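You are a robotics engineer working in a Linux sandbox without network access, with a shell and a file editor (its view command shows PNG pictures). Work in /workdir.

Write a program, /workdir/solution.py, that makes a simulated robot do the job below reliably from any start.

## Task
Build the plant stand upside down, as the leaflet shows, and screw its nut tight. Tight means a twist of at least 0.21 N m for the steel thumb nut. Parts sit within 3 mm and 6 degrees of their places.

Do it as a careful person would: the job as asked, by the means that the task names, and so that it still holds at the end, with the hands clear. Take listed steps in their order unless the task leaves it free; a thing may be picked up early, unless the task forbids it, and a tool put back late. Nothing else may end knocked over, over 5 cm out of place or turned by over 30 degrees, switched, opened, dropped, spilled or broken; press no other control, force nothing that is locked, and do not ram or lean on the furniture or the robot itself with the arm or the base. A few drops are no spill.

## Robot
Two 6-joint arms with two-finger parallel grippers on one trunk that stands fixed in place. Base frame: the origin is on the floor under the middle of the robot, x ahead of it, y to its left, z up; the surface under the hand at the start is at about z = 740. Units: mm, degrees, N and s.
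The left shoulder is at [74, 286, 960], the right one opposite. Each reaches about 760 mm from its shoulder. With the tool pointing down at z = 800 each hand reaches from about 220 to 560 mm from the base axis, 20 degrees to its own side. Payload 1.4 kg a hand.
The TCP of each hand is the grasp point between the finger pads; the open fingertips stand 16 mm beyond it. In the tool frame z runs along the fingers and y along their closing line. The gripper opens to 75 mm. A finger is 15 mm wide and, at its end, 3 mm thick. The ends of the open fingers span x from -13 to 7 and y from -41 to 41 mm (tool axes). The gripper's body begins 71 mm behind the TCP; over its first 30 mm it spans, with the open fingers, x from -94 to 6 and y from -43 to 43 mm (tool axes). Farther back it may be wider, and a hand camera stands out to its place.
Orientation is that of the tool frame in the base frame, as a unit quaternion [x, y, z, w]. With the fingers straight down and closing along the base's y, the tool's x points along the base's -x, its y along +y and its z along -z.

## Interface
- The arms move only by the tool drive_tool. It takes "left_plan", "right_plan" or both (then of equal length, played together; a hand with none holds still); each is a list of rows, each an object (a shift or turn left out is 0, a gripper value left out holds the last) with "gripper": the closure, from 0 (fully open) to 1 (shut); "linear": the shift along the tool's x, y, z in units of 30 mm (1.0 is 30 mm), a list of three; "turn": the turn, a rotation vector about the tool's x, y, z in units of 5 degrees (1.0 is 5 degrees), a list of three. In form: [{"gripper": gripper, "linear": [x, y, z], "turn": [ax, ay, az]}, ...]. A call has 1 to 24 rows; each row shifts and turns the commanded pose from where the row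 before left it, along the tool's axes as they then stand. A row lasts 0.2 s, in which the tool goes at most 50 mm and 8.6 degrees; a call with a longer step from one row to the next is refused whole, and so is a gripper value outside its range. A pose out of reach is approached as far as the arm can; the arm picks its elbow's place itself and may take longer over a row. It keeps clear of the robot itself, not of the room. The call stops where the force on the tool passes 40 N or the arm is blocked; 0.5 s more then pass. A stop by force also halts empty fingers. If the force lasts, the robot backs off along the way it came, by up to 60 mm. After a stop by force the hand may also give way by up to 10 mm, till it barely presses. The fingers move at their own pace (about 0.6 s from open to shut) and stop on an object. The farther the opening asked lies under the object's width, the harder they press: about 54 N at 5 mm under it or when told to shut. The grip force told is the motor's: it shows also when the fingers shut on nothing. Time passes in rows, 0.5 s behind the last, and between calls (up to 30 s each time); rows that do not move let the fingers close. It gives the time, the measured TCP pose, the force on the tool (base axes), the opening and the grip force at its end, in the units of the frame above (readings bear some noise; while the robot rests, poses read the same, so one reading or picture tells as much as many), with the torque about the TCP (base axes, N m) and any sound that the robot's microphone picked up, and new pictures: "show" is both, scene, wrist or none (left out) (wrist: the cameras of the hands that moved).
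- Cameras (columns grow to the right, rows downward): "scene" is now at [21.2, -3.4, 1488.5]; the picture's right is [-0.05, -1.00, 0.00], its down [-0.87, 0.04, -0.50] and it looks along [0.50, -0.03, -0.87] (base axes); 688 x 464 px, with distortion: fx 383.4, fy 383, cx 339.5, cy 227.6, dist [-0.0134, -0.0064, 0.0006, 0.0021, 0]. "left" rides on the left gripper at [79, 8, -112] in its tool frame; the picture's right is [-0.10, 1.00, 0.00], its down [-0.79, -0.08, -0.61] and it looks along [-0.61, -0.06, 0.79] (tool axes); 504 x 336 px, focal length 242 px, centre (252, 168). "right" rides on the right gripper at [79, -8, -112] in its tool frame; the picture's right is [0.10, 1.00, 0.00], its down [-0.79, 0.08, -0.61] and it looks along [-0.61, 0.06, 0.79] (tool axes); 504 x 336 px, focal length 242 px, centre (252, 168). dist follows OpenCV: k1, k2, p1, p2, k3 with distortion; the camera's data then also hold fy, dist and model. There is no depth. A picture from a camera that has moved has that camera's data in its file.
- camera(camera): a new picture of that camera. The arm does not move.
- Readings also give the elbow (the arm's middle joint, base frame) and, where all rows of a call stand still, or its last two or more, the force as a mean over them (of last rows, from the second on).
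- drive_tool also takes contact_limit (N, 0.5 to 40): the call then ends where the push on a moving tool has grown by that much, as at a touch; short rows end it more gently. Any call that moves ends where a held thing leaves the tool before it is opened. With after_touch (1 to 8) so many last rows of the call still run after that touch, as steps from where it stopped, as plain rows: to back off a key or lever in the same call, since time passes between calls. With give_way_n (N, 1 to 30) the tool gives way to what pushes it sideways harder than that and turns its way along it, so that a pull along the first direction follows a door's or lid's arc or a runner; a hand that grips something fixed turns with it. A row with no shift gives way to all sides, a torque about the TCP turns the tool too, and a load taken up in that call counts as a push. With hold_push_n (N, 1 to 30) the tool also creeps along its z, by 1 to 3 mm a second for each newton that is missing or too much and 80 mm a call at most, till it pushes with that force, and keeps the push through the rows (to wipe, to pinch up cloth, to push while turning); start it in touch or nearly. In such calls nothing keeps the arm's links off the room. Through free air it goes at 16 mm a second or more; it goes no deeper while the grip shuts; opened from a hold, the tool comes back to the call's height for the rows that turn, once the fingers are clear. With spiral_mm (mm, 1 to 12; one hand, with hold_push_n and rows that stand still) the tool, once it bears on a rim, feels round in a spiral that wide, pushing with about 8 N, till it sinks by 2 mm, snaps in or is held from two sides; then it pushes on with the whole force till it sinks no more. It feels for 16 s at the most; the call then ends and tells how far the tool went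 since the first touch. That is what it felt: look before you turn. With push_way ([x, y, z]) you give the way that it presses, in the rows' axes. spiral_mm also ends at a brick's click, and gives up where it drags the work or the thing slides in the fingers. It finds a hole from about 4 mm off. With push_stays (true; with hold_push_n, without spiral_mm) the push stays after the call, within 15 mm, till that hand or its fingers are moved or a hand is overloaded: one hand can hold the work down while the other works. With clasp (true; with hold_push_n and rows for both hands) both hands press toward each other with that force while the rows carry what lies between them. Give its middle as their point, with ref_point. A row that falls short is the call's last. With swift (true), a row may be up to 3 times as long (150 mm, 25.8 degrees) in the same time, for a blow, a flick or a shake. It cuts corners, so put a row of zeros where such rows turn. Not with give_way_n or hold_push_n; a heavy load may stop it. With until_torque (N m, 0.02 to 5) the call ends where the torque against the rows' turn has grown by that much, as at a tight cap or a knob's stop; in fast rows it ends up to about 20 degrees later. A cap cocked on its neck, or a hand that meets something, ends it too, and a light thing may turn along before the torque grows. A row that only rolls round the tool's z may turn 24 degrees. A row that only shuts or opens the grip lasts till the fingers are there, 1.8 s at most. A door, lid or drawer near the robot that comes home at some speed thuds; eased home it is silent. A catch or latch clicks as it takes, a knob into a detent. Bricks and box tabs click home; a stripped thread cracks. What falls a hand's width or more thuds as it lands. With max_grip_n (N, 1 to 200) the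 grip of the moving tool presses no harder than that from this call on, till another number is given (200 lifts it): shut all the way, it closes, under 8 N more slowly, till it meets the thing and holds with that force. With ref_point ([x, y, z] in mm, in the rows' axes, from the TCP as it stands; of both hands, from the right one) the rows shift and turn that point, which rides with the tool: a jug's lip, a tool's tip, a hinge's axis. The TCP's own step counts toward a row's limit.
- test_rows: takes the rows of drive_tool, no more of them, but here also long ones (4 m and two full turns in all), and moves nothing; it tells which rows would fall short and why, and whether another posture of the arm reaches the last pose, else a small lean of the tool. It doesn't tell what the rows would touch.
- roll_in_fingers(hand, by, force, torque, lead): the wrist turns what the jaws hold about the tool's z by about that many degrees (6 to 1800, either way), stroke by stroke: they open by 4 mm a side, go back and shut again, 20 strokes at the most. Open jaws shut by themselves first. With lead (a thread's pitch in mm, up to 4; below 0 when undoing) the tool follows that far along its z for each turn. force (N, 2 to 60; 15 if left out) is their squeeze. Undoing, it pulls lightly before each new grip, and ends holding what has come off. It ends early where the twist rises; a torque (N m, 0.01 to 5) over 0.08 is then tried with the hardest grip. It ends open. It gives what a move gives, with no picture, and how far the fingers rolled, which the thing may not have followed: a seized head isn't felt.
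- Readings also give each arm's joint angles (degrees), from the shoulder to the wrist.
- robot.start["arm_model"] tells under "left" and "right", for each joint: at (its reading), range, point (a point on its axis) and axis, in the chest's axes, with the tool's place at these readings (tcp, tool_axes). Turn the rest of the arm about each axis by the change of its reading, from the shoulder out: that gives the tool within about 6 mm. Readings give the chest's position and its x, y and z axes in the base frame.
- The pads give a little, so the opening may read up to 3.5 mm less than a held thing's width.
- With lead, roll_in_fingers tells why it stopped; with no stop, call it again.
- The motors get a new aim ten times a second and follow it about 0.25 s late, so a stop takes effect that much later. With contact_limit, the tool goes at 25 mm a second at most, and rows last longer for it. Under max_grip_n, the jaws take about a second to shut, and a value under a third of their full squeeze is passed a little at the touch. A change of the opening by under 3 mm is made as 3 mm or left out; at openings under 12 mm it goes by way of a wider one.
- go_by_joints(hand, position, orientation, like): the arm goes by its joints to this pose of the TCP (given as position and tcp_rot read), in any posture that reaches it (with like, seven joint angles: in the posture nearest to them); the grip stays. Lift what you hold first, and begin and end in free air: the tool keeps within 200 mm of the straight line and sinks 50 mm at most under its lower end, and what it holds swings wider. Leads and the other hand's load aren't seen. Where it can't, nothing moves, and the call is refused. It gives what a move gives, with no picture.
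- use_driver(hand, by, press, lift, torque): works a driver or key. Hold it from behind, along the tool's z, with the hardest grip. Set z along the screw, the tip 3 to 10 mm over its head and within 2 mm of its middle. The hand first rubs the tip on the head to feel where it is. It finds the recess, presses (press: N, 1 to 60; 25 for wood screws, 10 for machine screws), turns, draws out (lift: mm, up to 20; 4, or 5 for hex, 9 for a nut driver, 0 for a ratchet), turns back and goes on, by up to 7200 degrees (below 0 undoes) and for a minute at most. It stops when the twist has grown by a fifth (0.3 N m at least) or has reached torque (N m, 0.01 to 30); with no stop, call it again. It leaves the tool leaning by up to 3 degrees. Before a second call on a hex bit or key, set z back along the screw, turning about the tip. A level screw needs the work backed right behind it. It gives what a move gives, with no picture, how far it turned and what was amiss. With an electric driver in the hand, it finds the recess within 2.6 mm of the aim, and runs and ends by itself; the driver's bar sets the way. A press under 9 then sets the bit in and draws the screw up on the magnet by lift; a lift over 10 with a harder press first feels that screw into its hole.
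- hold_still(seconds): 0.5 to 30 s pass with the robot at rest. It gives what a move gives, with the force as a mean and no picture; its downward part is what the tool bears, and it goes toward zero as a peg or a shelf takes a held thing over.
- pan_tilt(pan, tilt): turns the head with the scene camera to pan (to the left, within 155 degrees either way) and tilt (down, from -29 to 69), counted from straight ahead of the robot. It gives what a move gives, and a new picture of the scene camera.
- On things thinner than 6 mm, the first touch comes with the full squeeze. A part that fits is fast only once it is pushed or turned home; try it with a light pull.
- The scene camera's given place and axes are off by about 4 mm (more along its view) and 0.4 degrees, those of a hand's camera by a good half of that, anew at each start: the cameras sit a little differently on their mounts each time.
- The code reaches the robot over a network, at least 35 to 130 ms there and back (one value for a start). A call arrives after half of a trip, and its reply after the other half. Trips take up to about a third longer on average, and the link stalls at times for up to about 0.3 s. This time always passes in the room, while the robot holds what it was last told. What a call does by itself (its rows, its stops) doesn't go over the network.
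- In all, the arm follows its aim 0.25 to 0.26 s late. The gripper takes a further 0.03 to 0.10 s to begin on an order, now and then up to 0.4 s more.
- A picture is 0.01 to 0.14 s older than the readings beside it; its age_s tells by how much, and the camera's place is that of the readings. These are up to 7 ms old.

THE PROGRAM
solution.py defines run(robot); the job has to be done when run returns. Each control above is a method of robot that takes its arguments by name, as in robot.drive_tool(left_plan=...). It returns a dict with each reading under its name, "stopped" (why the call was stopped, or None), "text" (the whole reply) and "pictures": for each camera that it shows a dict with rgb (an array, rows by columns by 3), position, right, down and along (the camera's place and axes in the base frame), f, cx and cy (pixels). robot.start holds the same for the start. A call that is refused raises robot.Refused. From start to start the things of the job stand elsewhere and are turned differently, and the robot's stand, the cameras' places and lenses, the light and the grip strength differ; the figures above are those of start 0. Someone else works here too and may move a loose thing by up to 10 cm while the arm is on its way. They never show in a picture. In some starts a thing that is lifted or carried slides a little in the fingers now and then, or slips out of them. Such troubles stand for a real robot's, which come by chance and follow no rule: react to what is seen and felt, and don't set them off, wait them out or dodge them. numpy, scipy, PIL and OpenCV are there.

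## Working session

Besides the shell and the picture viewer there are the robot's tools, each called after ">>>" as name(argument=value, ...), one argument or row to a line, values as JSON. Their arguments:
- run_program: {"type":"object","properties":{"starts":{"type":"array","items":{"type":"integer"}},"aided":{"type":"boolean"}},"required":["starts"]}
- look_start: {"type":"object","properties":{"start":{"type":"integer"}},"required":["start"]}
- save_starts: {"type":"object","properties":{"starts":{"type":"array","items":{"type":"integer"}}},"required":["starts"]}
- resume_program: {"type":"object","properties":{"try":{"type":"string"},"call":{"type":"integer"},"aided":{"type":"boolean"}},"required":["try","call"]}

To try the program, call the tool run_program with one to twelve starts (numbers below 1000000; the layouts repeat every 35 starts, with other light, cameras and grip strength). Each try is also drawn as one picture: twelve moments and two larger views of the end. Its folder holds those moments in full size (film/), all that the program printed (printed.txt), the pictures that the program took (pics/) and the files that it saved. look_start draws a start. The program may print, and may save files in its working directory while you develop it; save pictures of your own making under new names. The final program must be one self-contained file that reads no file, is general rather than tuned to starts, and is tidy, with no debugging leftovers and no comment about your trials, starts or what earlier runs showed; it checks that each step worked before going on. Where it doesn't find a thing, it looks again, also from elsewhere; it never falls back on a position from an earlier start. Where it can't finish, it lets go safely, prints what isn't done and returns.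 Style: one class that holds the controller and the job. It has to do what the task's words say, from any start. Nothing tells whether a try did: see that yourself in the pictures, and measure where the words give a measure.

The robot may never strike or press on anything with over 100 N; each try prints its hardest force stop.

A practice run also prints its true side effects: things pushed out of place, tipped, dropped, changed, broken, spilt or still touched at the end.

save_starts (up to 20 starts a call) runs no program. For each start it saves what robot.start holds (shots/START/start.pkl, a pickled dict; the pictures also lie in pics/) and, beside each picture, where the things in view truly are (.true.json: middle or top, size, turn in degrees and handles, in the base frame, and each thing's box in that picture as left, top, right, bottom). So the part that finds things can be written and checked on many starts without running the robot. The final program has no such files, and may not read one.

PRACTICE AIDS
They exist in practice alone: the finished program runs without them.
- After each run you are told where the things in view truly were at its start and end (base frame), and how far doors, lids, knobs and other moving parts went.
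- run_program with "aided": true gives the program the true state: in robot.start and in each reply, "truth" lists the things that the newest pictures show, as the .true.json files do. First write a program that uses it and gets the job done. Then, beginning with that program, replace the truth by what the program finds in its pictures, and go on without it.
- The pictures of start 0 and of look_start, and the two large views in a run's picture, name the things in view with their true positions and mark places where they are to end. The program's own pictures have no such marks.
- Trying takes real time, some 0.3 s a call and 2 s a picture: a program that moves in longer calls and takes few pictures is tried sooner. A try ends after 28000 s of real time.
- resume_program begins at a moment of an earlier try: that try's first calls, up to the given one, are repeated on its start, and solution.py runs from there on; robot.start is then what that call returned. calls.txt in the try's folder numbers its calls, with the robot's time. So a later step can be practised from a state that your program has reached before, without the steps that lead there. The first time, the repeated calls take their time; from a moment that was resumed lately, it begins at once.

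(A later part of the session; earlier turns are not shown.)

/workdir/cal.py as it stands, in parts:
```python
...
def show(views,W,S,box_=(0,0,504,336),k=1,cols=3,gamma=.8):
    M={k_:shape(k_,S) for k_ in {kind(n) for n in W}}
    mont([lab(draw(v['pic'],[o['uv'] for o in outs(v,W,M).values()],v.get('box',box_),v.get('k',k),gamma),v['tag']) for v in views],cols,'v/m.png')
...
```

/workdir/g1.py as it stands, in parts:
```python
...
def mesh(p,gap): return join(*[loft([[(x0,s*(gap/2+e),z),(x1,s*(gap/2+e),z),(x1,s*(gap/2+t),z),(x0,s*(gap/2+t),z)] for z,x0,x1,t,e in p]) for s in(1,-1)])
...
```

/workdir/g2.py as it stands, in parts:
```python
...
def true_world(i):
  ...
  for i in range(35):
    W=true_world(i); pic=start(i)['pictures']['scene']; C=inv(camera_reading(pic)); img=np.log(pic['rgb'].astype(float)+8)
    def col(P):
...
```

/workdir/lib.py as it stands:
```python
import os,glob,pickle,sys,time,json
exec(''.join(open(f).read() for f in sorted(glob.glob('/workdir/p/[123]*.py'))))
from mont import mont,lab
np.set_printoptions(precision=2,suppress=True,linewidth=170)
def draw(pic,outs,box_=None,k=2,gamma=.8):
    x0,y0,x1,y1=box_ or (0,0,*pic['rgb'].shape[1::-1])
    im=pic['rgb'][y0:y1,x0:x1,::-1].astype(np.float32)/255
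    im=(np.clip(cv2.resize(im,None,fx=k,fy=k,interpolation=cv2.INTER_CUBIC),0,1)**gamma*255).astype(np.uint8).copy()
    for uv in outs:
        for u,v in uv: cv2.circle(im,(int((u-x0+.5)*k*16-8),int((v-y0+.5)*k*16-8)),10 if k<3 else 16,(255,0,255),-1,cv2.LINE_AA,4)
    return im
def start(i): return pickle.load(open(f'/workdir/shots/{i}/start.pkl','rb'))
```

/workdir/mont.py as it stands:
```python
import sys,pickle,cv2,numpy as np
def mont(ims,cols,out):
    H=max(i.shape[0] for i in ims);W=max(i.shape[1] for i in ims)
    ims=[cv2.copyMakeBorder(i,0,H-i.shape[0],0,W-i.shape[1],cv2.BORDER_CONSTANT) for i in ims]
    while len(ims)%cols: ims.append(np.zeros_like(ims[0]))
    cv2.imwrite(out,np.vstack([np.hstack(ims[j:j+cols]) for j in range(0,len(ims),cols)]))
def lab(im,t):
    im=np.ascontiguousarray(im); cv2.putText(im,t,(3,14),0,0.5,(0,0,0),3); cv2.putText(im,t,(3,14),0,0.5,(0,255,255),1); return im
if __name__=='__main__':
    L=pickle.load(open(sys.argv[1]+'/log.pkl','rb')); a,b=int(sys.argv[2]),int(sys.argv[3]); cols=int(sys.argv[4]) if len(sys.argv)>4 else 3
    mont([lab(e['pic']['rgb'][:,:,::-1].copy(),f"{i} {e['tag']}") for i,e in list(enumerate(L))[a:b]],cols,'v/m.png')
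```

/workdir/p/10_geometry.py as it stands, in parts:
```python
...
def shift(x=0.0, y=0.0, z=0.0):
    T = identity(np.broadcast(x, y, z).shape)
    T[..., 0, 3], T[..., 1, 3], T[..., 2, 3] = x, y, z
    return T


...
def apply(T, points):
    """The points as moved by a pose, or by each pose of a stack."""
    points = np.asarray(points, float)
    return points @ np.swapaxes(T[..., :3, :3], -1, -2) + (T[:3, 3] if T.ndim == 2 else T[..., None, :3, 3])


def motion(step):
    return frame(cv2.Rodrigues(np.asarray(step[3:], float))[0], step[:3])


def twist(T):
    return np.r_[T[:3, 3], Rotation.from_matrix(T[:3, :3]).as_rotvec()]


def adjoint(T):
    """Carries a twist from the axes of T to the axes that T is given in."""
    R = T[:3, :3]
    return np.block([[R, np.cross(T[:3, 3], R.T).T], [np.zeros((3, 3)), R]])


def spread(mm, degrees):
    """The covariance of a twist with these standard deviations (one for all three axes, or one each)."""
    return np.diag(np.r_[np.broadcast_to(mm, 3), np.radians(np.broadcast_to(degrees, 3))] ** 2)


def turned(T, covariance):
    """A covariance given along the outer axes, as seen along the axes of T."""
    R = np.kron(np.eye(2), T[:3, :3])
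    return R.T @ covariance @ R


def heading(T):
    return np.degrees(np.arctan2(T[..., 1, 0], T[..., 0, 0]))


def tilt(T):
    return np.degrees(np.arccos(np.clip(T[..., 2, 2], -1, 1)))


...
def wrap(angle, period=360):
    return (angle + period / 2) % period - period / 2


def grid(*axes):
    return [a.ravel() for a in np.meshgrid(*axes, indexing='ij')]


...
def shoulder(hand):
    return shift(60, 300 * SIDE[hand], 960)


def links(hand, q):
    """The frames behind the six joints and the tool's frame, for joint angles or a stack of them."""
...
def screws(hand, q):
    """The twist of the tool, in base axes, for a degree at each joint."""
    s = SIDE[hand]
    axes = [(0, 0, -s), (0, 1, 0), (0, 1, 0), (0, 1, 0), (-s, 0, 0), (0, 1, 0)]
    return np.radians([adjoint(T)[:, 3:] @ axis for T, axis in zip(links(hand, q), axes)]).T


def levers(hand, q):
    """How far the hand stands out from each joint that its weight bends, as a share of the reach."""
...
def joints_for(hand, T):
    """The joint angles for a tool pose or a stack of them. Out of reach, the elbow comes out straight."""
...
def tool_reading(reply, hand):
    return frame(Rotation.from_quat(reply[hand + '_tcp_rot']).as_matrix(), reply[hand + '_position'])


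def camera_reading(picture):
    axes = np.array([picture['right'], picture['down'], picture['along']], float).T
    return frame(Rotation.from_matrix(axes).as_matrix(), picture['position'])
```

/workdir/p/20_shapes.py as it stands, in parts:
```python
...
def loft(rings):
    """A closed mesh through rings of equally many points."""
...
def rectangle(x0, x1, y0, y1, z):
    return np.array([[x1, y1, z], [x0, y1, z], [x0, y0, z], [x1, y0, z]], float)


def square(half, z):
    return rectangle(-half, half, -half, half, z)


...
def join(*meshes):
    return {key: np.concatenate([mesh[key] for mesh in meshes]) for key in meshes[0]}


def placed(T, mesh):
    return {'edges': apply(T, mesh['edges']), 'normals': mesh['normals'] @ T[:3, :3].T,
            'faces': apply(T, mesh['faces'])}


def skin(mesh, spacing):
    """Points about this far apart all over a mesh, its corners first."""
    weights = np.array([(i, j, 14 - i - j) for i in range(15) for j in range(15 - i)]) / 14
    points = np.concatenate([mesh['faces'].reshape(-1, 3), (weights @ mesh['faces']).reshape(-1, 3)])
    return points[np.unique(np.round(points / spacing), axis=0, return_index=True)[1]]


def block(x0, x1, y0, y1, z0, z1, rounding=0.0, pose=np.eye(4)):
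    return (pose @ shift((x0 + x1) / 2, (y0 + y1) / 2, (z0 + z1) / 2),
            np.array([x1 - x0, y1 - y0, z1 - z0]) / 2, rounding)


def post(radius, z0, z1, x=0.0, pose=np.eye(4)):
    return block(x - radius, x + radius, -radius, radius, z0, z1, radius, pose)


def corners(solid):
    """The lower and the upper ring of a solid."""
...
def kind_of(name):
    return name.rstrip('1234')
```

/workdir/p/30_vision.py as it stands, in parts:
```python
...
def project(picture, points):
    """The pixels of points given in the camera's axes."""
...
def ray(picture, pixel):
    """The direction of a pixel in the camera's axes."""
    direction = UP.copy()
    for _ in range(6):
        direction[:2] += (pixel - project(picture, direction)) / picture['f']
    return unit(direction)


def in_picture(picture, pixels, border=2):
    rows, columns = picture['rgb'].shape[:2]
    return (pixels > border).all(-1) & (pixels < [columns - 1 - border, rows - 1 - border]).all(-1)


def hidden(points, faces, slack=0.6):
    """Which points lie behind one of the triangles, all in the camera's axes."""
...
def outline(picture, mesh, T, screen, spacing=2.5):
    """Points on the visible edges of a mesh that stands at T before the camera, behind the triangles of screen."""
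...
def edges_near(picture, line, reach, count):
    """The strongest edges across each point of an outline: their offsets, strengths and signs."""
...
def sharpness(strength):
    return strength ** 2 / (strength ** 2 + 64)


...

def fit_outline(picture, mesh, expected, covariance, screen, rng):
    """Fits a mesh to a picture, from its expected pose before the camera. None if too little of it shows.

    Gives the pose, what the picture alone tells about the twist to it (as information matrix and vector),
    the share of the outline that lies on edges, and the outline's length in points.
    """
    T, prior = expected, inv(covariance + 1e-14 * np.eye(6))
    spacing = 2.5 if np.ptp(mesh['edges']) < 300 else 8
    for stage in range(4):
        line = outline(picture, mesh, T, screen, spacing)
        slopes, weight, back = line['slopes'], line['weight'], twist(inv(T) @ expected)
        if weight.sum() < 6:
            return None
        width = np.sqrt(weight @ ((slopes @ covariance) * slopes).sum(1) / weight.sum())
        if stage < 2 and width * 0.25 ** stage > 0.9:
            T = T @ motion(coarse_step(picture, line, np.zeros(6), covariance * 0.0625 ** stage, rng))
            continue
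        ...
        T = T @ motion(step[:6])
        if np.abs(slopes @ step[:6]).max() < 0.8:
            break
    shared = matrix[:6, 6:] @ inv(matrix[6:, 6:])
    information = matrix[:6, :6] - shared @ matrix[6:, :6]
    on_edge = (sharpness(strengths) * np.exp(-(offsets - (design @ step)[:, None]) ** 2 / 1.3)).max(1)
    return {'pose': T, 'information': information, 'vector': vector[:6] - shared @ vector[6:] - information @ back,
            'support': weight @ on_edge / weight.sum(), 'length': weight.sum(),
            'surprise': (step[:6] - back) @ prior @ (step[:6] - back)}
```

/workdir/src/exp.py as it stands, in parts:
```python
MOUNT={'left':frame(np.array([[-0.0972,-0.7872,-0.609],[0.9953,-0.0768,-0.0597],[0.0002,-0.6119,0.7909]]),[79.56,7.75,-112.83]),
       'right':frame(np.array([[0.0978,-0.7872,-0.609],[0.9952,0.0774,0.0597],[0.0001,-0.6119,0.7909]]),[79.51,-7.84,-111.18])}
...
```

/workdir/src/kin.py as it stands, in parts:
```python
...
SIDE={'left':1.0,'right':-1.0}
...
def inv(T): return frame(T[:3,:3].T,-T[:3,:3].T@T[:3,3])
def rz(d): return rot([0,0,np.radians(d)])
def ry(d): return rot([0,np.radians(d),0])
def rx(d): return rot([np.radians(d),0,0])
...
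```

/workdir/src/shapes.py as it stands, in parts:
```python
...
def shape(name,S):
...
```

```bash
cd /workdir
cat > p/25_hand.py <<'E'
# ---------------------------------------------------------------- the robot's body
# A finger's sections, from its tip to its root: z, the two ends in x, and the inner and outer face in y.

FINGER = np.array([(14.5, -5.3, 6.3, 0, 2.4), (1.6, -16.3, 6.3, -0.15, 4.6), (-13.4, -29.8, 6.3, 0.7, 7.5),
                   (-33.4, -47.9, 6.3, 2, 16.1), (-56.4, -86, 6.3, 3.4, 25.5)])
FINGER_BULK = np.array([(16, -11, 7, 0, 3.5), (1.6, -18, 7.3, 0, 5.6), (-13.4, -31, 7.5, 0, 8.7),
                        (-33.4, -50, 7.5, 0, 17.5), (-56.4, -90, 7.5, 0, 27), (-70, -90, 7.5, 0, 28)])
FULL_OPENING = 75.0
PALM = block(-94, 8, -50, 50, -100, -57)
MOTOR = post(33, -200, -100, -44)
STALK = block(-15, 85, -10, 10, -140, -122)
ARM_SOLIDS = {1: post(48, -45, 305), 2: block(-98, 35, -42, 42, -35, 275, 35), 3: post(42, -35, 112)}
ARM_BALLS = [(1, 50, [(0, 0, 130), (0, 0, 200), (0, 0, 264)]),
             (2, 48, [(-45, 0, 30), (-60, 0, 85), (-60, 0, 140), (-60, 0, 195), (-60, 0, 245)]),
             (3, 45, [(0, 0, 37), (0, 0, 74)])]
TRUNK = [block(-200, 130, -385, 385, 865, 905), block(-120, 40, -60, 60, 905, 1560),
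         *[post(55, -60, 45, pose=shoulder(hand)) for hand in SIDE]]


def fingers_mesh(opening, sections):
    return join(*[loft([rectangle(x0, x1, s * (opening / 2 + inner), s * (opening / 2 + outer), z)
                        for z, x0, x1, inner, outer in sections]) for s in (1, -1)])


def lens_solid(hand):
    return block(-14, 14, -14, 14, -24, 2, pose=MOUNT[hand])


def finger_solids(opening):
    return [block(root[1], root[2], *sorted((s * opening / 2, s * (opening / 2 + root[4]))), root[0], tip[0])
            for tip, root in zip(FINGER_BULK, FINGER_BULK[1:]) for s in (1, -1)]


def moved_solids(T, solids):
    return [(T @ pose, half, rounding) for pose, half, rounding in solids]


def faces_of(solids):
    return np.concatenate([loft(corners(solid))['faces'] for solid in solids])


FINGER_SKIN = skin(fingers_mesh(0, FINGER_BULK), 8)[:, :]
FINGER_SKIN = np.r_[apply(np.eye(4), rectangle(-11, 7, 0, 3.5, 16)), FINGER_SKIN[FINGER_SKIN[:, 1] >= 0]]
BODY_SKIN = {hand: skin({'faces': faces_of([PALM, MOTOR, STALK, lens_solid(hand)])}, 13) for hand in SIDE}


def hand_skin(hand, opening):
    finger = FINGER_SKIN + [0, opening / 2, 0]
    return np.r_[finger, finger * [1, -1, 1], BODY_SKIN[hand]]


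E
python - <<'E'
s=open('/workdir/p/25_hand.py').read()
s=s.replace("""FINGER_SKIN = skin(fingers_mesh(0, FINGER_BULK), 8)[:, :]
FINGER_SKIN = np.r_[apply(np.eye(4), rectangle(-11, 7, 0, 3.5, 16)), FINGER_SKIN[FINGER_SKIN[:, 1] >= 0]]
""","""FINGER_SKIN = np.r_[rectangle(-11, 7, 0, 3.5, 16), skin(finger_mesh(0, 1, FINGER_BULK), 8)]
""").replace("""def fingers_mesh(opening, sections):
    return join(*[loft([rectangle(x0, x1, s * (opening / 2 + inner), s * (opening / 2 + outer), z)
                        for z, x0, x1, inner, outer in sections]) for s in (1, -1)])
""","""def finger_mesh(opening, side, sections):
    return loft([rectangle(x0, x1, side * (opening / 2 + inner), side * (opening / 2 + outer), z)
                 for z, x0, x1, inner, outer in sections])


def fingers_mesh(opening, sections):
    return join(finger_mesh(opening, 1, sections), finger_mesh(opening, -1, sections))
""")
open('/workdir/p/25_hand.py','w').write(s)
E
cat > p/35_colour.py <<'E'
# ---------------------------------------------------------------- colours and resting poses

def colour_features(rgb):
    """Red over green, blue over green and brightness, as logarithms."""
    red, green, blue = np.moveaxis(np.log(np.float32(rgb) + 8), -1, 0)
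    return np.stack([red - green, blue - green, green], -1)


def ramp(value, zero, one):
    return np.clip((value - zero) / (one - zero), 0, 1)


def sample(image, pixels):
    return image[np.round(pixels[..., 1]).astype(int), np.round(pixels[..., 0]).astype(int)]


def tint_map(kind, picture, board_colour, pixels_per_mm):
    """How well each pixel's colour, taken relative to the board's, suits a kind of part: 0 to 1."""
    features = colour_features(cv2.GaussianBlur(picture['rgb'], (0, 0), 0.6))
    red, blue, light = np.moveaxis(features - board_colour, -1, 0)
    if kind in ('top', 'pillar'):
        return ramp(red - 0.12 * np.clip(-light, -0.5, 0), 0.33, 0.45) * ramp(light, -1.5, -0.9) * ramp(blue, -0.7, -0.5)
    if kind == 'leg':
        return ramp(red, 0.15, 0.27) * ramp(light, -0.2, -0.6)
    window = 2 * int(pixels_per_mm * {'cleat': 80, 'plate': 70, 'nut': 36}[kind]) + 1
    ground = colour_features(cv2.medianBlur(picture['rgb'], min(window, 151)))
    odd = ramp(np.linalg.norm((features - ground) * [1, 1, 0.22], axis=-1), 0.05, 0.13) * ramp(red, 0.03, 0.09)
    if kind == 'cleat':
        return odd * ramp(red, 0.42, 0.32) * ramp(light, -0.1, 0.3) * ramp(blue, -0.45, -0.3)
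    if kind == 'plate':
        return odd * np.maximum(ramp(blue + 0.8 * red, 0.05, -0.1), 0.75 * ramp(light, 0.3, 0.55))
    return odd * ramp(red, 0.34, 0.26) * ramp(blue, -0.22, -0.12)


def cover(picture, solids, image=None):
    """A mask of the pixels that solids, given in the camera's axes, cover."""
    image = np.zeros(picture['rgb'].shape[:2], np.uint8) if image is None else image
    for solid in solids:
        points = corners(solid).reshape(-1, 3)
        points = points[points[:, 2] > 15]
        if len(points) > 2:
            hull = cv2.convexHull(np.int32(np.clip(project(picture, points), -3000, 3000) * 16))
            cv2.fillConvexPoly(image, hull, 1, shift=4)
    return image


def halved(picture):
    """A picture at half its size."""
    small = {key: picture[key] / 2 for key in ('f', 'fy', 'cx', 'cy') if key in picture}
    return {**small, 'rgb': cv2.resize(picture['rgb'], None, fx=0.5, fy=0.5, interpolation=cv2.INTER_AREA)}


# How each part can rest: its pose on a flat surface, and the turn after which its silhouette repeats.
RESTS = {
    'top': [(np.eye(4), 0)],
    'cleat': [(np.eye(4), 180), (shift(0, 9, 22) @ rx(90), 180)],
    'pillar': [(np.eye(4), 0), (shift(-70, 0, 18.6) @ ry(86.3), 360), (shift(z=127) @ rx(180), 0)],
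    'leg': [(shift(-35, 45, 7) @ rx(90), 360), (shift(-35, -45, 7) @ rx(-90), 360)],
    'plate': [(np.eye(4), 0), (shift(z=12) @ rx(180), 0)],
    'nut': [(np.eye(4), 0), (shift(-8.5, 0, 14.85) @ ry(90), 180)],
}
# The turn about its own axis after which a part with a round silhouette looks the same again.
SPIN = {'top': 180, 'pillar': 90}
MIDDLE = {kind: points.mean(0) for kind, points in SKIN.items()}


def supported(kind, local, eye):
    """The ways a part seen from eye at this pose on the board's plane may lie: on the board, beside it or across
    its edge. Each comes with the spread of its height and tilt."""
    middle = apply(local, MIDDLE[kind])
    axis = np.argmax(np.abs(middle[:2]) - [160, 400])
    outward = np.eye(3)[axis] * np.sign(middle[axis])
    edge, lower = outward * (160, 400)[axis], shift(z=-BOARD_THICKNESS)
    points = apply(local, SKIN[kind])
    foot = (points[points[:, 2] < BOARD_THICKNESS] - edge) @ outward
    lean = np.arcsin(BOARD_THICKNESS / max(foot.max(), 18))
    tipped = shift(*edge) @ motion(np.r_[0, 0, 0, np.cross(UP, outward) * lean]) @ shift(*-edge)
    ways = []
    for change in (np.eye(4), lower, tipped):
        now = apply(change, middle)
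        sight = eye + (middle - eye) * (now[2] - eye[2]) / (middle[2] - eye[2])
        beyond, moved = (sight - edge) @ outward, foot + (sight - middle) @ outward
        if change is lower:
            possible = moved.min() > -7
        elif change is tipped:
            possible = beyond > -7 and moved.min() < 4
        else:
            possible = beyond < 7
        if possible:
            ways.append((shift(*(sight - now)) @ change @ local, change is tipped))
    unsure = len(ways) > 1 or tilt(local) > 20
    return [(pose, 5 if unsure or leans else 0.3, np.degrees(lean) / 3 if leans else 3 if unsure else 0.25)
            for pose, leans in ways]


E
cat > p/40_state.py <<'E'
# ---------------------------------------------------------------- the robot at work

# What the readings may be off by: joint offsets, sag, play and wander in degrees; bases and mounts as twists.
ARM_ERRORS = {
    'offset': np.diag(np.square([1, 1.5, 1.5, 3, 3, 3])),
    'sag': np.diag(np.square([0, 1, 1, 1, 0, 0])),
    'play': np.diag(np.square([0.03, 0, 0, 0, 0.05, 0.05])),
    'wander': np.diag(np.square([0.07, 0.05, 0.07, 0.12, 0.12, 0.12])),
    'base': spread(8, 0.8),
    'mount': spread((1.5, 1.5, 3), 0.25),
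}
BOARD_HEIGHT = 752.0


class StandBuilder:
    """Knows where the hands and the parts are, moves the arms, and builds the stand."""

    def __init__(self, robot):
        self.robot = robot
        self.reply = robot.start
        self.rng = np.random.default_rng(0)
        priors = {(hand, error): prior for hand in SIDE for error, prior in ARM_ERRORS.items()}
        priors['scene', 'mount'] = spread((3, 3, 6), 0.4)
        priors.update({name: np.zeros((6, 6)) for name in ['board', *HOLDERS, *PARTS]})
        self.slot = {key: slice(6 * i, 6 * i + 6) for i, key in enumerate(priors)}
        self.errors = np.zeros(6 * len(priors))
        self.covariance = np.zeros((len(self.errors), len(self.errors)))
        for key, prior in priors.items():
            self.covariance[self.slot[key], self.slot[key]] = prior
        self.parent, self.local = {}, {}
        self.seen, self.missed = set(), set()
        self.board_colour = {}
        self.head = camera_reading(robot.start['pictures']['scene'])
        self.aim = {hand: tool_reading(self.reply, hand) for hand in SIDE}
        self.joints = {hand: joints_for(hand, self.aim[hand]) for hand in SIDE}
        self.slack = {hand: np.zeros(6) for hand in SIDE}
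        self.way = {hand: np.zeros(6) for hand in SIDE}
        self.trim = {hand: np.zeros(6) for hand in SIDE}
        self.closure = {hand: 0.0 for hand in SIDE}
        self.finger_looks = {hand: 0 for hand in SIDE}
        self.fitted = []

    # ------------------------------------------------------------ where things are

    def error(self, owner, what):
        return self.errors[self.slot[owner, what]]

    def base(self, hand):
        """Carries the arm's frames from where its joints put them to where they truly are."""
        return shoulder(hand) @ motion(self.error(hand, 'base')) @ inv(shoulder(hand))

    def joint_error(self, hand, q):
        return self.error(hand, 'offset') + self.error(hand, 'wander') + self.error(hand, 'sag') * levers(hand, q)

    def true_joints(self, hand):
        q = self.joints[hand]
        return q + self.joint_error(hand, q) - (JOINT_PLAY + self.error(hand, 'play')) * self.slack[hand]

    def joints_to(self, hand, T):
        """The joint readings at which the tool truly stands at T."""
        q = joints_for(hand, inv(self.base(hand)) @ T)
        return q - self.joint_error(hand, q - self.joint_error(hand, q))

    def pose(self, name):
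        """The true pose of a hand's tool or of a thing."""
        if name in SIDE:
            return self.base(name) @ links(name, self.true_joints(name))[6]
        return np.eye(4) if name is None else self.pose(self.parent[name]) @ self.local[name]

    def eye(self, camera):
        """The true pose of a camera."""
        read = self.pose(camera) @ MOUNT[camera] if camera in SIDE else self.head
        return read @ motion(self.error(camera, 'mount'))

    def slopes(self, name):
        """How the filter's unknowns move a hand or a thing, as a twist in base axes."""
        result = np.zeros((6, len(self.errors)))
        if name in SIDE:
            joint = adjoint(self.base(name)) @ screws(name, self.true_joints(name))
            for what, part in (('offset', joint), ('wander', joint), ('play', -joint * self.slack[name]),
                               ('sag', joint * levers(name, self.joints[name])), ('base', adjoint(shoulder(name)))):
                result[:, self.slot[name, what]] = part
        elif name is not None:
            result = self.slopes(self.parent[name])
            result[:, self.slot[name]] += adjoint(self.pose(name))
        return result

    def eye_slopes(self, camera):
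        result = self.slopes(camera if camera in SIDE else None)
        result[:, self.slot[camera, 'mount']] += adjoint(self.eye(camera))
        return result

    def relative_slopes(self, name, other_slopes):
        return adjoint(inv(self.pose(name))) @ (self.slopes(name) - other_slopes)

    def fuse(self, slopes, information, vector):
        """Takes in a measurement of the twist slopes @ unknowns."""
        shared = self.covariance @ slopes.T
        gain = shared @ inv(np.eye(6) + information @ slopes @ shared)
        step = gain @ vector
        self.covariance -= gain @ information @ shared.T
        self.covariance = (self.covariance + self.covariance.T) / 2
        for name in self.local:
            self.local[name] = self.local[name] @ motion(step[self.slot[name]])
            step[self.slot[name]] = 0
        self.errors += step

    def put(self, name, parent, local, covariance):
        """Starts anew with a thing at a pose on its parent. The covariance is along the parent's axes."""
        self.parent[name], self.local[name] = parent, local
        at = self.slot[name]
        self.covariance[at, :] = self.covariance[:, at] = 0
        self.covariance[at, at] = turned(local, covariance)
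        self.missed.discard(name)

    def attach(self, name, parent):
        """Lets a thing ride with another parent from where it is now."""
        change = np.eye(len(self.errors))
        change[self.slot[name]] = self.relative_slopes(name, self.slopes(parent))
        self.covariance = change @ self.covariance @ change.T
        self.local[name] = inv(self.pose(parent)) @ self.pose(name)
        self.parent[name] = parent

    def loosen(self, name, mm, degrees, about=None):
        """Allows for a thing having moved by this much, along and about the axes of a pose (upright at itself)."""
        T = self.pose(name)
        carry = adjoint(inv(T) @ (shift(*apply(T, UP * 0)) if about is None else about))
        self.covariance[self.slot[name], self.slot[name]] += carry @ spread(mm, degrees) @ carry.T

    def constrain(self, name, other, wanted, mm, degrees):
        """Takes in that a thing stands at a pose on another, within a spread along its own axes."""
        information = inv(spread(mm, degrees))
        miss = twist(inv(self.pose(name)) @ self.pose(other) @ wanted)
        self.fuse(self.relative_slopes(name, self.slopes(other)), information, information @ miss)

    def rides_on(self, name, carrier):
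        return name is not None and (name == carrier or self.rides_on(self.parent.get(name), carrier))

    def held(self, hand):
        return next((name for name in self.parent if self.parent[name] == hand), None)

    def opening(self, hand):
        return self.reply[hand + '_finger_gap']

    def solids(self, names):
        return [solid for name in names for solid in moved_solids(self.pose(name), SOLIDS[kind_of(name)])]

    def arm_solids(self, hand):
        """An arm with its hand, without the fingers."""
        frames = self.base(hand) @ np.array(links(hand, self.true_joints(hand)))
        solids = [moved_solids(frames[i], [solid])[0] for i, solid in ARM_SOLIDS.items()]
        return solids + moved_solids(frames[6], [PALM, MOTOR, STALK, lens_solid(hand)])

E
cat > p/50_seeing.py <<'E'
    # ------------------------------------------------------------ seeing

    def snap(self, camera):
        return self.note(camera, self.robot.camera(camera=camera)['pictures'][camera])

    def note(self, camera, picture):
        """Takes over the readings that come with a picture."""
        if camera in SIDE:
            self.joints[camera] = joints_for(camera, camera_reading(picture) @ inv(MOUNT[camera]))
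        else:
            self.head = camera_reading(picture)
        return {**picture, 'camera': camera}

    def robot_faces(self, camera):
        """The triangles of the robot that can stand in a camera's way."""
        faces = [] if camera in SIDE else [faces_of(TRUNK[:1])]
        for hand in SIDE:
            faces.append(apply(self.pose(hand), fingers_mesh(self.opening(hand), FINGER_BULK)['faces']))
            faces.append(faces_of(moved_solids(self.pose(hand), [PALM]) if hand == camera else self.arm_solids(hand)))
        return np.concatenate(faces)

    def screen(self, picture, name):
        """The triangles of everything but one thing, in a camera's axes."""
        if 'robot' not in picture:
            picture['robot'] = apply(inv(self.eye(picture['camera'])), self.robot_faces(picture['camera']))
        view = inv(self.eye(picture['camera']))
        faces = np.concatenate([picture['robot']] + [apply(view @ self.pose(other), MESH[kind_of(other)]['faces'])
                                                     for other in self.local if other not in (name, 'board')])
        return faces[faces[..., 2].min(1) > 5]

    def fit(self, picture, name):
        """Fits a thing's outline near where it is expected."""
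        slopes = self.relative_slopes(name, self.eye_slopes(picture['camera']))
        return fit_outline(picture, MESH[kind_of(name)], inv(self.eye(picture['camera'])) @ self.pose(name),
                           slopes @ self.covariance @ slopes.T, self.screen(picture, name), self.rng)

    def measure(self, picture, name):
        """Takes in what a picture shows of a thing, or notes that it is not where it should show."""
        fit = self.fit(picture, name)
        if fit is None or fit['length'] < 12:
            return
        if fit['support'] > 0.42 and fit['surprise'] < 40:
            self.fuse(self.relative_slopes(name, self.eye_slopes(picture['camera'])), fit['information'], fit['vector'])
            self.seen.add(name)
            self.missed.discard(name)
        else:
            self.missed.add(name)

    def measure_fingers(self, picture):
        """The open fingers show how the hand's camera sits on its mount."""
        hand = picture['camera']
        mount = MOUNT[hand] @ motion(self.error(hand, 'mount'))
        slopes = np.zeros((6, len(self.errors)))
        slopes[:, self.slot[hand, 'mount']] = -adjoint(mount)
        fit = fit_outline(picture, fingers_mesh(self.opening(hand), FINGER), inv(mount),
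                          slopes @ self.covariance @ slopes.T, apply(inv(mount), faces_of([PALM])), self.rng)
        if fit and fit['support'] > 0.55:
            self.fuse(slopes, fit['information'] / 6, fit['vector'] / 6)
            self.finger_looks[hand] += 1

    def orient(self, picture):
        """Finds roughly where a hand's camera points while that is too unsure to fit things one by one."""
        camera = picture['camera']
        slopes = self.relative_slopes('board', self.eye_slopes(camera))
        covariance = slopes @ self.covariance @ slopes.T
        if np.degrees(np.sqrt(np.trace(covariance[3:, 3:]))) < 1.0:
            return True
        things = [name for name in self.local if self.rides_on(name, 'board')]
        scene = join(*[placed(inv(self.pose('board')) @ self.pose(name), MESH[kind_of(name)]) for name in things])
        view = inv(self.eye(camera))
        robot = apply(view, self.robot_faces(camera))
        fit = fit_outline(halved(picture), scene, view @ self.pose('board'), covariance,
                          robot[robot[..., 2].min(1) > 5], self.rng, 3)
        if fit is None or fit['length'] < 80 or fit['support'] < 0.45:
            return False
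        self.fuse(slopes, fit['information'] / 40, fit['vector'] / 40)
        return True

    def take_in(self, picture, leave_out=()):
        """Measures everything that a picture shows: first what is fixed, then the rest by size."""
        camera = picture['camera']
        self.seen = set()
        if camera in SIDE:
            if self.finger_looks[camera] < 3 and self.opening(camera) > 70 and not self.held(camera):
                self.measure_fingers(picture)
            if not self.orient(picture):
                return picture
        for name in ['board', *HOLDERS, *PARTS]:
            if name in self.local and name not in leave_out:
                self.measure(picture, name)
        return picture

    def look(self, camera, leave_out=()):
        return self.take_in(self.snap(camera), leave_out)

    def find_board(self, picture):
        """Finds the green board in a picture of the scene camera, by sliding its shape over a top view."""
        cell = 8
        x, y = np.meshgrid(np.arange(-500, 1100, cell), np.arange(-1100, 1100, cell), indexing='ij')
        points = apply(inv(self.eye('scene')), np.stack([x, y, np.full(x.shape, BOARD_HEIGHT)], -1))
        pixels = project(picture, points)
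        shown = in_picture(picture, pixels) & (points[..., 2] > 100)
        red = sample(colour_features(picture['rgb'])[..., 0], pixels * shown[..., None])
        green = np.float32(ramp(red - np.median(red[shown]), -0.05, -0.15) - 0.3) * shown
        u, v = np.meshgrid(*[np.arange(-60, 61) * cell] * 2, indexing='ij')
        best = (0, None)
        for yaw in np.arange(-90, 90, 1.5):
            beyond = (np.abs(apply(rz(-yaw), np.stack([u, v, 0 * u], -1))[..., :2]) - [160, 400]).max(-1)
            score = cv2.matchTemplate(green, np.float32((beyond < 0) * 2.0 - (beyond < 35)), cv2.TM_CCORR)
            i, j = np.unravel_index(score.argmax(), score.shape)
            if score[i, j] > best[0]:
                best = (score[i, j], shift(x[i + 60, j + 60], y[i + 60, j + 60], BOARD_HEIGHT) @ rz(yaw))
        if best[0] < 500:
            return False
        self.put('board', None, best[1], spread((8, 12, 1.5), (0.1, 0.1, 1.2)))
        self.seen = set()
        self.measure(picture, 'board')
        for name, local in HOLDERS.items():
            self.put(name, 'board', local, spread((2, 2, 0.2), (0.1, 0.1, 0.4)))
        for leg in LEGS:
            self.put(leg, 'rack', IN_RACK[leg], spread((0.8, 0.4, 0.5), (0.4, 0.8, 0.5)))
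        return 'board' in self.seen

    def balance(self, picture):
        """The board's colour in a picture, against which the other colours are judged."""
        x, y = grid(np.arange(-150, 151, 12), np.arange(-390, 391, 12))
        points = apply(inv(self.eye(picture['camera'])) @ self.pose('board'), np.c_[x, y, 0 * x])
        points = points[(points[:, 2] > 20) & in_picture(picture, project(picture, points))]
        points = points[~hidden(points, self.screen(picture, 'board'))]
        if len(points) > 40 or picture['camera'] not in self.board_colour:
            colours = sample(colour_features(picture['rgb']), project(picture, points))
            greenest = colours[np.argsort(colours[:, 0])[:len(colours) * 2 // 3]]
            self.board_colour[picture['camera']] = np.median(greenest, 0) if len(greenest) else np.zeros(3)
        return self.board_colour[picture['camera']]

    def candidates(self, picture, name):
        """Resting poses on the board's plane whose silhouettes cover patches of a part's colour, the best first."""
        kind, camera = kind_of(name), picture['camera']
        eye = inv(self.pose('board')) @ self.eye(camera)
        others = [other for other in self.local if other not in (name, 'board')]
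        solids = self.solids(others) + [solid for hand in SIDE if hand != camera for solid in self.arm_solids(hand)]
        for hand in SIDE:
            solids += moved_solids(self.pose(hand), [PALM, *finger_solids(self.opening(hand))])
        free = 1 - cv2.dilate(cover(picture, moved_solids(inv(self.eye(camera)), solids)), np.ones((3, 3)))
        scale = picture['f'] / (1.15 * eye[2, 3])
        tint = np.float32(tint_map(kind, picture, self.balance(picture), scale) * free)
        size = scale * {'top': 170, 'cleat': 50, 'pillar': 45, 'leg': 30, 'plate': 55, 'nut': 26}[kind]
        patches = cv2.GaussianBlur(tint, (0, 0), size / 4)
        rows, columns = np.nonzero((patches == cv2.dilate(patches, np.ones((int(size), int(size))))) & (patches > 0.25))

        def ground(pixel, height):
            direction = eye[:3, :3] @ ray(picture, pixel)
            return eye[:3, 3] + direction * (height - eye[2, 3]) / min(direction[2], -0.01)

        spots = [np.array([u, v], float) for _, u, v in sorted(zip(-patches[rows, columns], columns, rows))]
        spots = [spot for spot in spots if -300 < ground(spot, MIDDLE[kind][2])[0] < 205
                 and abs(ground(spot, 0)[1]) < 680][:12 if kind == 'nut' else 5]
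        found = []
        for spot in spots:
            for rest, period in RESTS[kind]:
                middle = apply(rest, MIDDLE[kind])
                tries = []
                for yaw in np.arange(0, max(period, 1), 12):
                    local = shift(*ground(spot, middle[2])[:2]) @ rz(yaw) @ shift(*-middle[:2]) @ rest
                    mask = cover(picture, moved_solids(inv(eye) @ local, SOLIDS[kind]))
                    score, offset = overlap(mask, tint, free, int(size * 0.7) + 2)
                    tries.append((score, shift(*(ground(spot + offset, middle[2]) - ground(spot, middle[2]))) @ local))
                found += sorted(tries, key=lambda item: -item[0])[:2]
        found = [item for item in found if item[0] > 0.2 and apply(item[1], SKIN[kind])[:, 0].max() < 215]
        return sorted(found, key=lambda item: -item[0])[:6]

    def spun(self, picture, kind, local, screen):
        """A part with a round silhouette, turned about its own axis so that its pins or slots lie on edges."""
        view = inv(self.eye(picture['camera'])) @ self.pose('board')

        def score(spin):
            line = outline(picture, MESH[kind], view @ local @ rz(spin), screen)
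            if not len(line['weight']):
                return 0
            offsets, strengths, _ = edges_near(picture, line, 2, 2)
            return line['weight'] @ ((sharpness(strengths) * np.exp(-offsets ** 2 / 2)).max(1) - 0.35)

        return local @ rz(max(np.arange(0, SPIN[kind], 5 if kind == 'pillar' else 2.5), key=score))

    def find(self, picture, name):
        """Searches a whole picture for a loose part. If it shows, the part's place starts anew from there."""
        kind = kind_of(name)
        view = inv(self.eye(picture['camera'])) @ self.pose('board')
        screen = self.screen(picture, name)
        best = (0, None, None)
        candidates = self.candidates(picture, name)
        for region, flat in candidates:
            if region < candidates[0][0] - 0.25:
                break
            for local, height, lean in supported(kind, flat, inv(view)[:3, 3]):
                covariance = spread((4, 4, height), (lean, lean, 7))
                fit = fit_outline(picture, MESH[kind], view @ local, turned(local, covariance), screen, self.rng)
                if fit and kind in SPIN:
                    local = self.spun(picture, kind, inv(view) @ fit['pose'], screen)
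                    covariance += turned(inv(local), spread(0, (0, 0, 4)))
                    fit = fit_outline(picture, MESH[kind], view @ local, turned(local, covariance), screen, self.rng)
                if fit and fit['length'] > 12 and fit['support'] > 0.42:
                    score = region + 1.5 * fit['support'] - 0.08 * (tilt(flat) > 20 and kind != 'pillar')
                    best = max(best, (score, inv(view) @ fit['pose'], covariance), key=lambda item: item[0])
        if best[0] < 1.15:
            return False
        self.put(name, 'board', *best[1:])
        self.measure(picture, name)
        return name in self.seen

E
python - <<'E'
s=open('/workdir/p/30_vision.py').read()
s=s.replace("def fit_outline(picture, mesh, expected, covariance, screen, rng):","def fit_outline(picture, mesh, expected, covariance, screen, rng, spacing=2.5):").replace("    spacing = 2.5 if np.ptp(mesh['edges']) < 300 else 8\n","")
open('/workdir/p/30_vision.py','w').write(s)
s=open('/workdir/p/50_seeing.py').read()
s=s.replace("slopes @ self.covariance @ slopes.T, self.screen(picture, name), self.rng)","slopes @ self.covariance @ slopes.T, self.screen(picture, name), self.rng,\n                           6 if name == 'board' else 2.5)")
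open('/workdir/p/50_seeing.py','w').write(s)
s=open('/workdir/p/35_colour.py').read()
s=s.replace('''def cover(picture, solids, image=None):
    """A mask of the pixels that solids, given in the camera's axes, cover."""
    image = np.zeros(picture['rgb'].shape[:2], np.uint8) if image is None else image
''','''def cover(picture, solids):
    """A mask of the pixels that solids, given in the camera's axes, cover."""
    image = np.zeros(picture['rgb'].shape[:2], np.uint8)
''').replace('''def halved(picture):''','''def overlap(mask, tint, free, reach):
    """Slides a silhouette by up to reach pixels to where it holds the most tint and has the least around it."""
    u, v, width, height = cv2.boundingRect(mask)
    if min(width, height) < 3:
        return 0, np.zeros(2)
    band = max(min(width, height) // 7, 2)
    inside = np.float32(np.pad(mask[v:v + height, u:u + width], band))
    around = cv2.dilate(inside, np.ones((2 * band + 1, 2 * band + 1))) - inside
    tint, free = (np.float32(np.pad(image, band + reach)[v:v + height + 2 * (band + reach),
                                                         u:u + width + 2 * (band + reach)]) for image in (tint, free))

    def mean(template):
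        shown = cv2.matchTemplate(free, template, cv2.TM_CCORR)
        return cv2.matchTemplate(tint, template, cv2.TM_CCORR) / np.maximum(shown, 0.6 * template.sum())

    score = mean(inside) - mean(around)
    row, column = np.unravel_index(score.argmax(), score.shape)
    return score[row, column], np.array([column, row]) - reach


def halved(picture):''')
open('/workdir/p/35_colour.py','w').write(s)
E
sed -i 's/p\/\[123\]\*.py/p\/[1-8]*.py/' lib.py
cat >> lib.py <<'E'
def overlay(b,pic,box_=None,k=2,gamma=.8,text=''):
    v=inv(b.eye(pic['camera'])); im=draw(pic,[outline(pic,MESH[kind_of(n)],v@b.pose(n),b.screen(pic,n),3 if k>1.5 else 5)['pixels'] for n in b.local],box_,k,gamma)
    return lab(im,text)
class Fake:
    def __init__(s,st): s.start=st
E
cat > t1.py <<'E'
from lib import *
from g2 import true_world
ims=[]
for i in map(int,sys.argv[1:]):
    t=time.time(); b=StandBuilder(Fake(start(i))); W=true_world(i); pic=b.note('scene',b.reply['pictures']['scene'])
    ok=b.find_board(pic); b.take_in(pic,['board']); e=twist(inv(W['board'])@b.pose('board')); s=f'{i:2d} {ok:d} B({e[0]:.0f},{e[1]:.0f},{e[5]*57:.1f}) miss{sorted(b.missed)} '
    for n in('top','cleat','pillar','plate','nut'):
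        if not b.find(pic,n): s+=f'{n}:- '; continue
        if n not in W: s+=f'{n}:? '; continue
        h={'top':0,'cleat':9,'pillar':63.5,'plate':6,'nut':8.5}[n]; d=apply(b.pose(n),[0,0,h])-apply(W[n],[0,0,h])-(b.pose('board')-W['board'])[:3,3]
        s+=f"{n}:{np.linalg.norm(d[:2]):.0f},{d[2]:.0f},t{tilt(b.pose(n)):.0f}/{W[n+'_tilt']}"+(f",y{wrap(heading(b.pose(n))-heading(W[n]),SPIN.get(n,180)):.0f} " if n in('top','cleat','pillar') and W[n+'_tilt']==0 else ' ')
    print(s,f'{time.time()-t:.0f}s',flush=True); ims.append(overlay(b,pic,(90,110,600,360),1.5,text=str(i)))
mont(ims,3,'v/m.png')
E
export OMP_NUM_THREADS=1 OPENBLAS_NUM_THREADS=1; python t1.py 0 1 4 6 22 32
```

```text
 0 1 B(4,7,0.1) miss[] top:1,-1,t0/0,y-0 cleat:0,0,t0/0,y-0 pillar:1,0,t0/0,y-1 plate:- nut:11,0,t0/0  3s
 1 1 B(-3,-5,-0.4) miss[] top:1,-1,t0/0,y3 cleat:1,0,t0/0,y-1 pillar:2,0,t0/0,y0 plate:1,-0,t0/0 nut:2,7,t91/0  3s
 4 1 B(-0,1,0.1) miss[] top:2,-1,t0/0,y0 cleat:2,-0,t0/0,y0 pillar:2,-3,t86/86 plate:- nut:5,-4,t4/0  2s
 6 1 B(-2,-5,-0.5) miss[] top:2,-0,t0/0,y-1 cleat:2,0,t0/0,y-0 pillar:- plate:2,-0,t0/0 nut:1,0,t0/0  2s
22 1 B(-2,-5,-0.5) miss[] top:1,-1,t0/0,y-1 cleat:1,0,t0/0,y-1 pillar:- plate:- nut:2,8,t124/36  3s
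32 1 B(0,-0,-0.2) miss[] top:3,-1,t0/0,y-0 cleat:204,-12,t0/0,y86 pillar:- plate:4,-2,t178/0 nut:299,7,t90/0  2s
```

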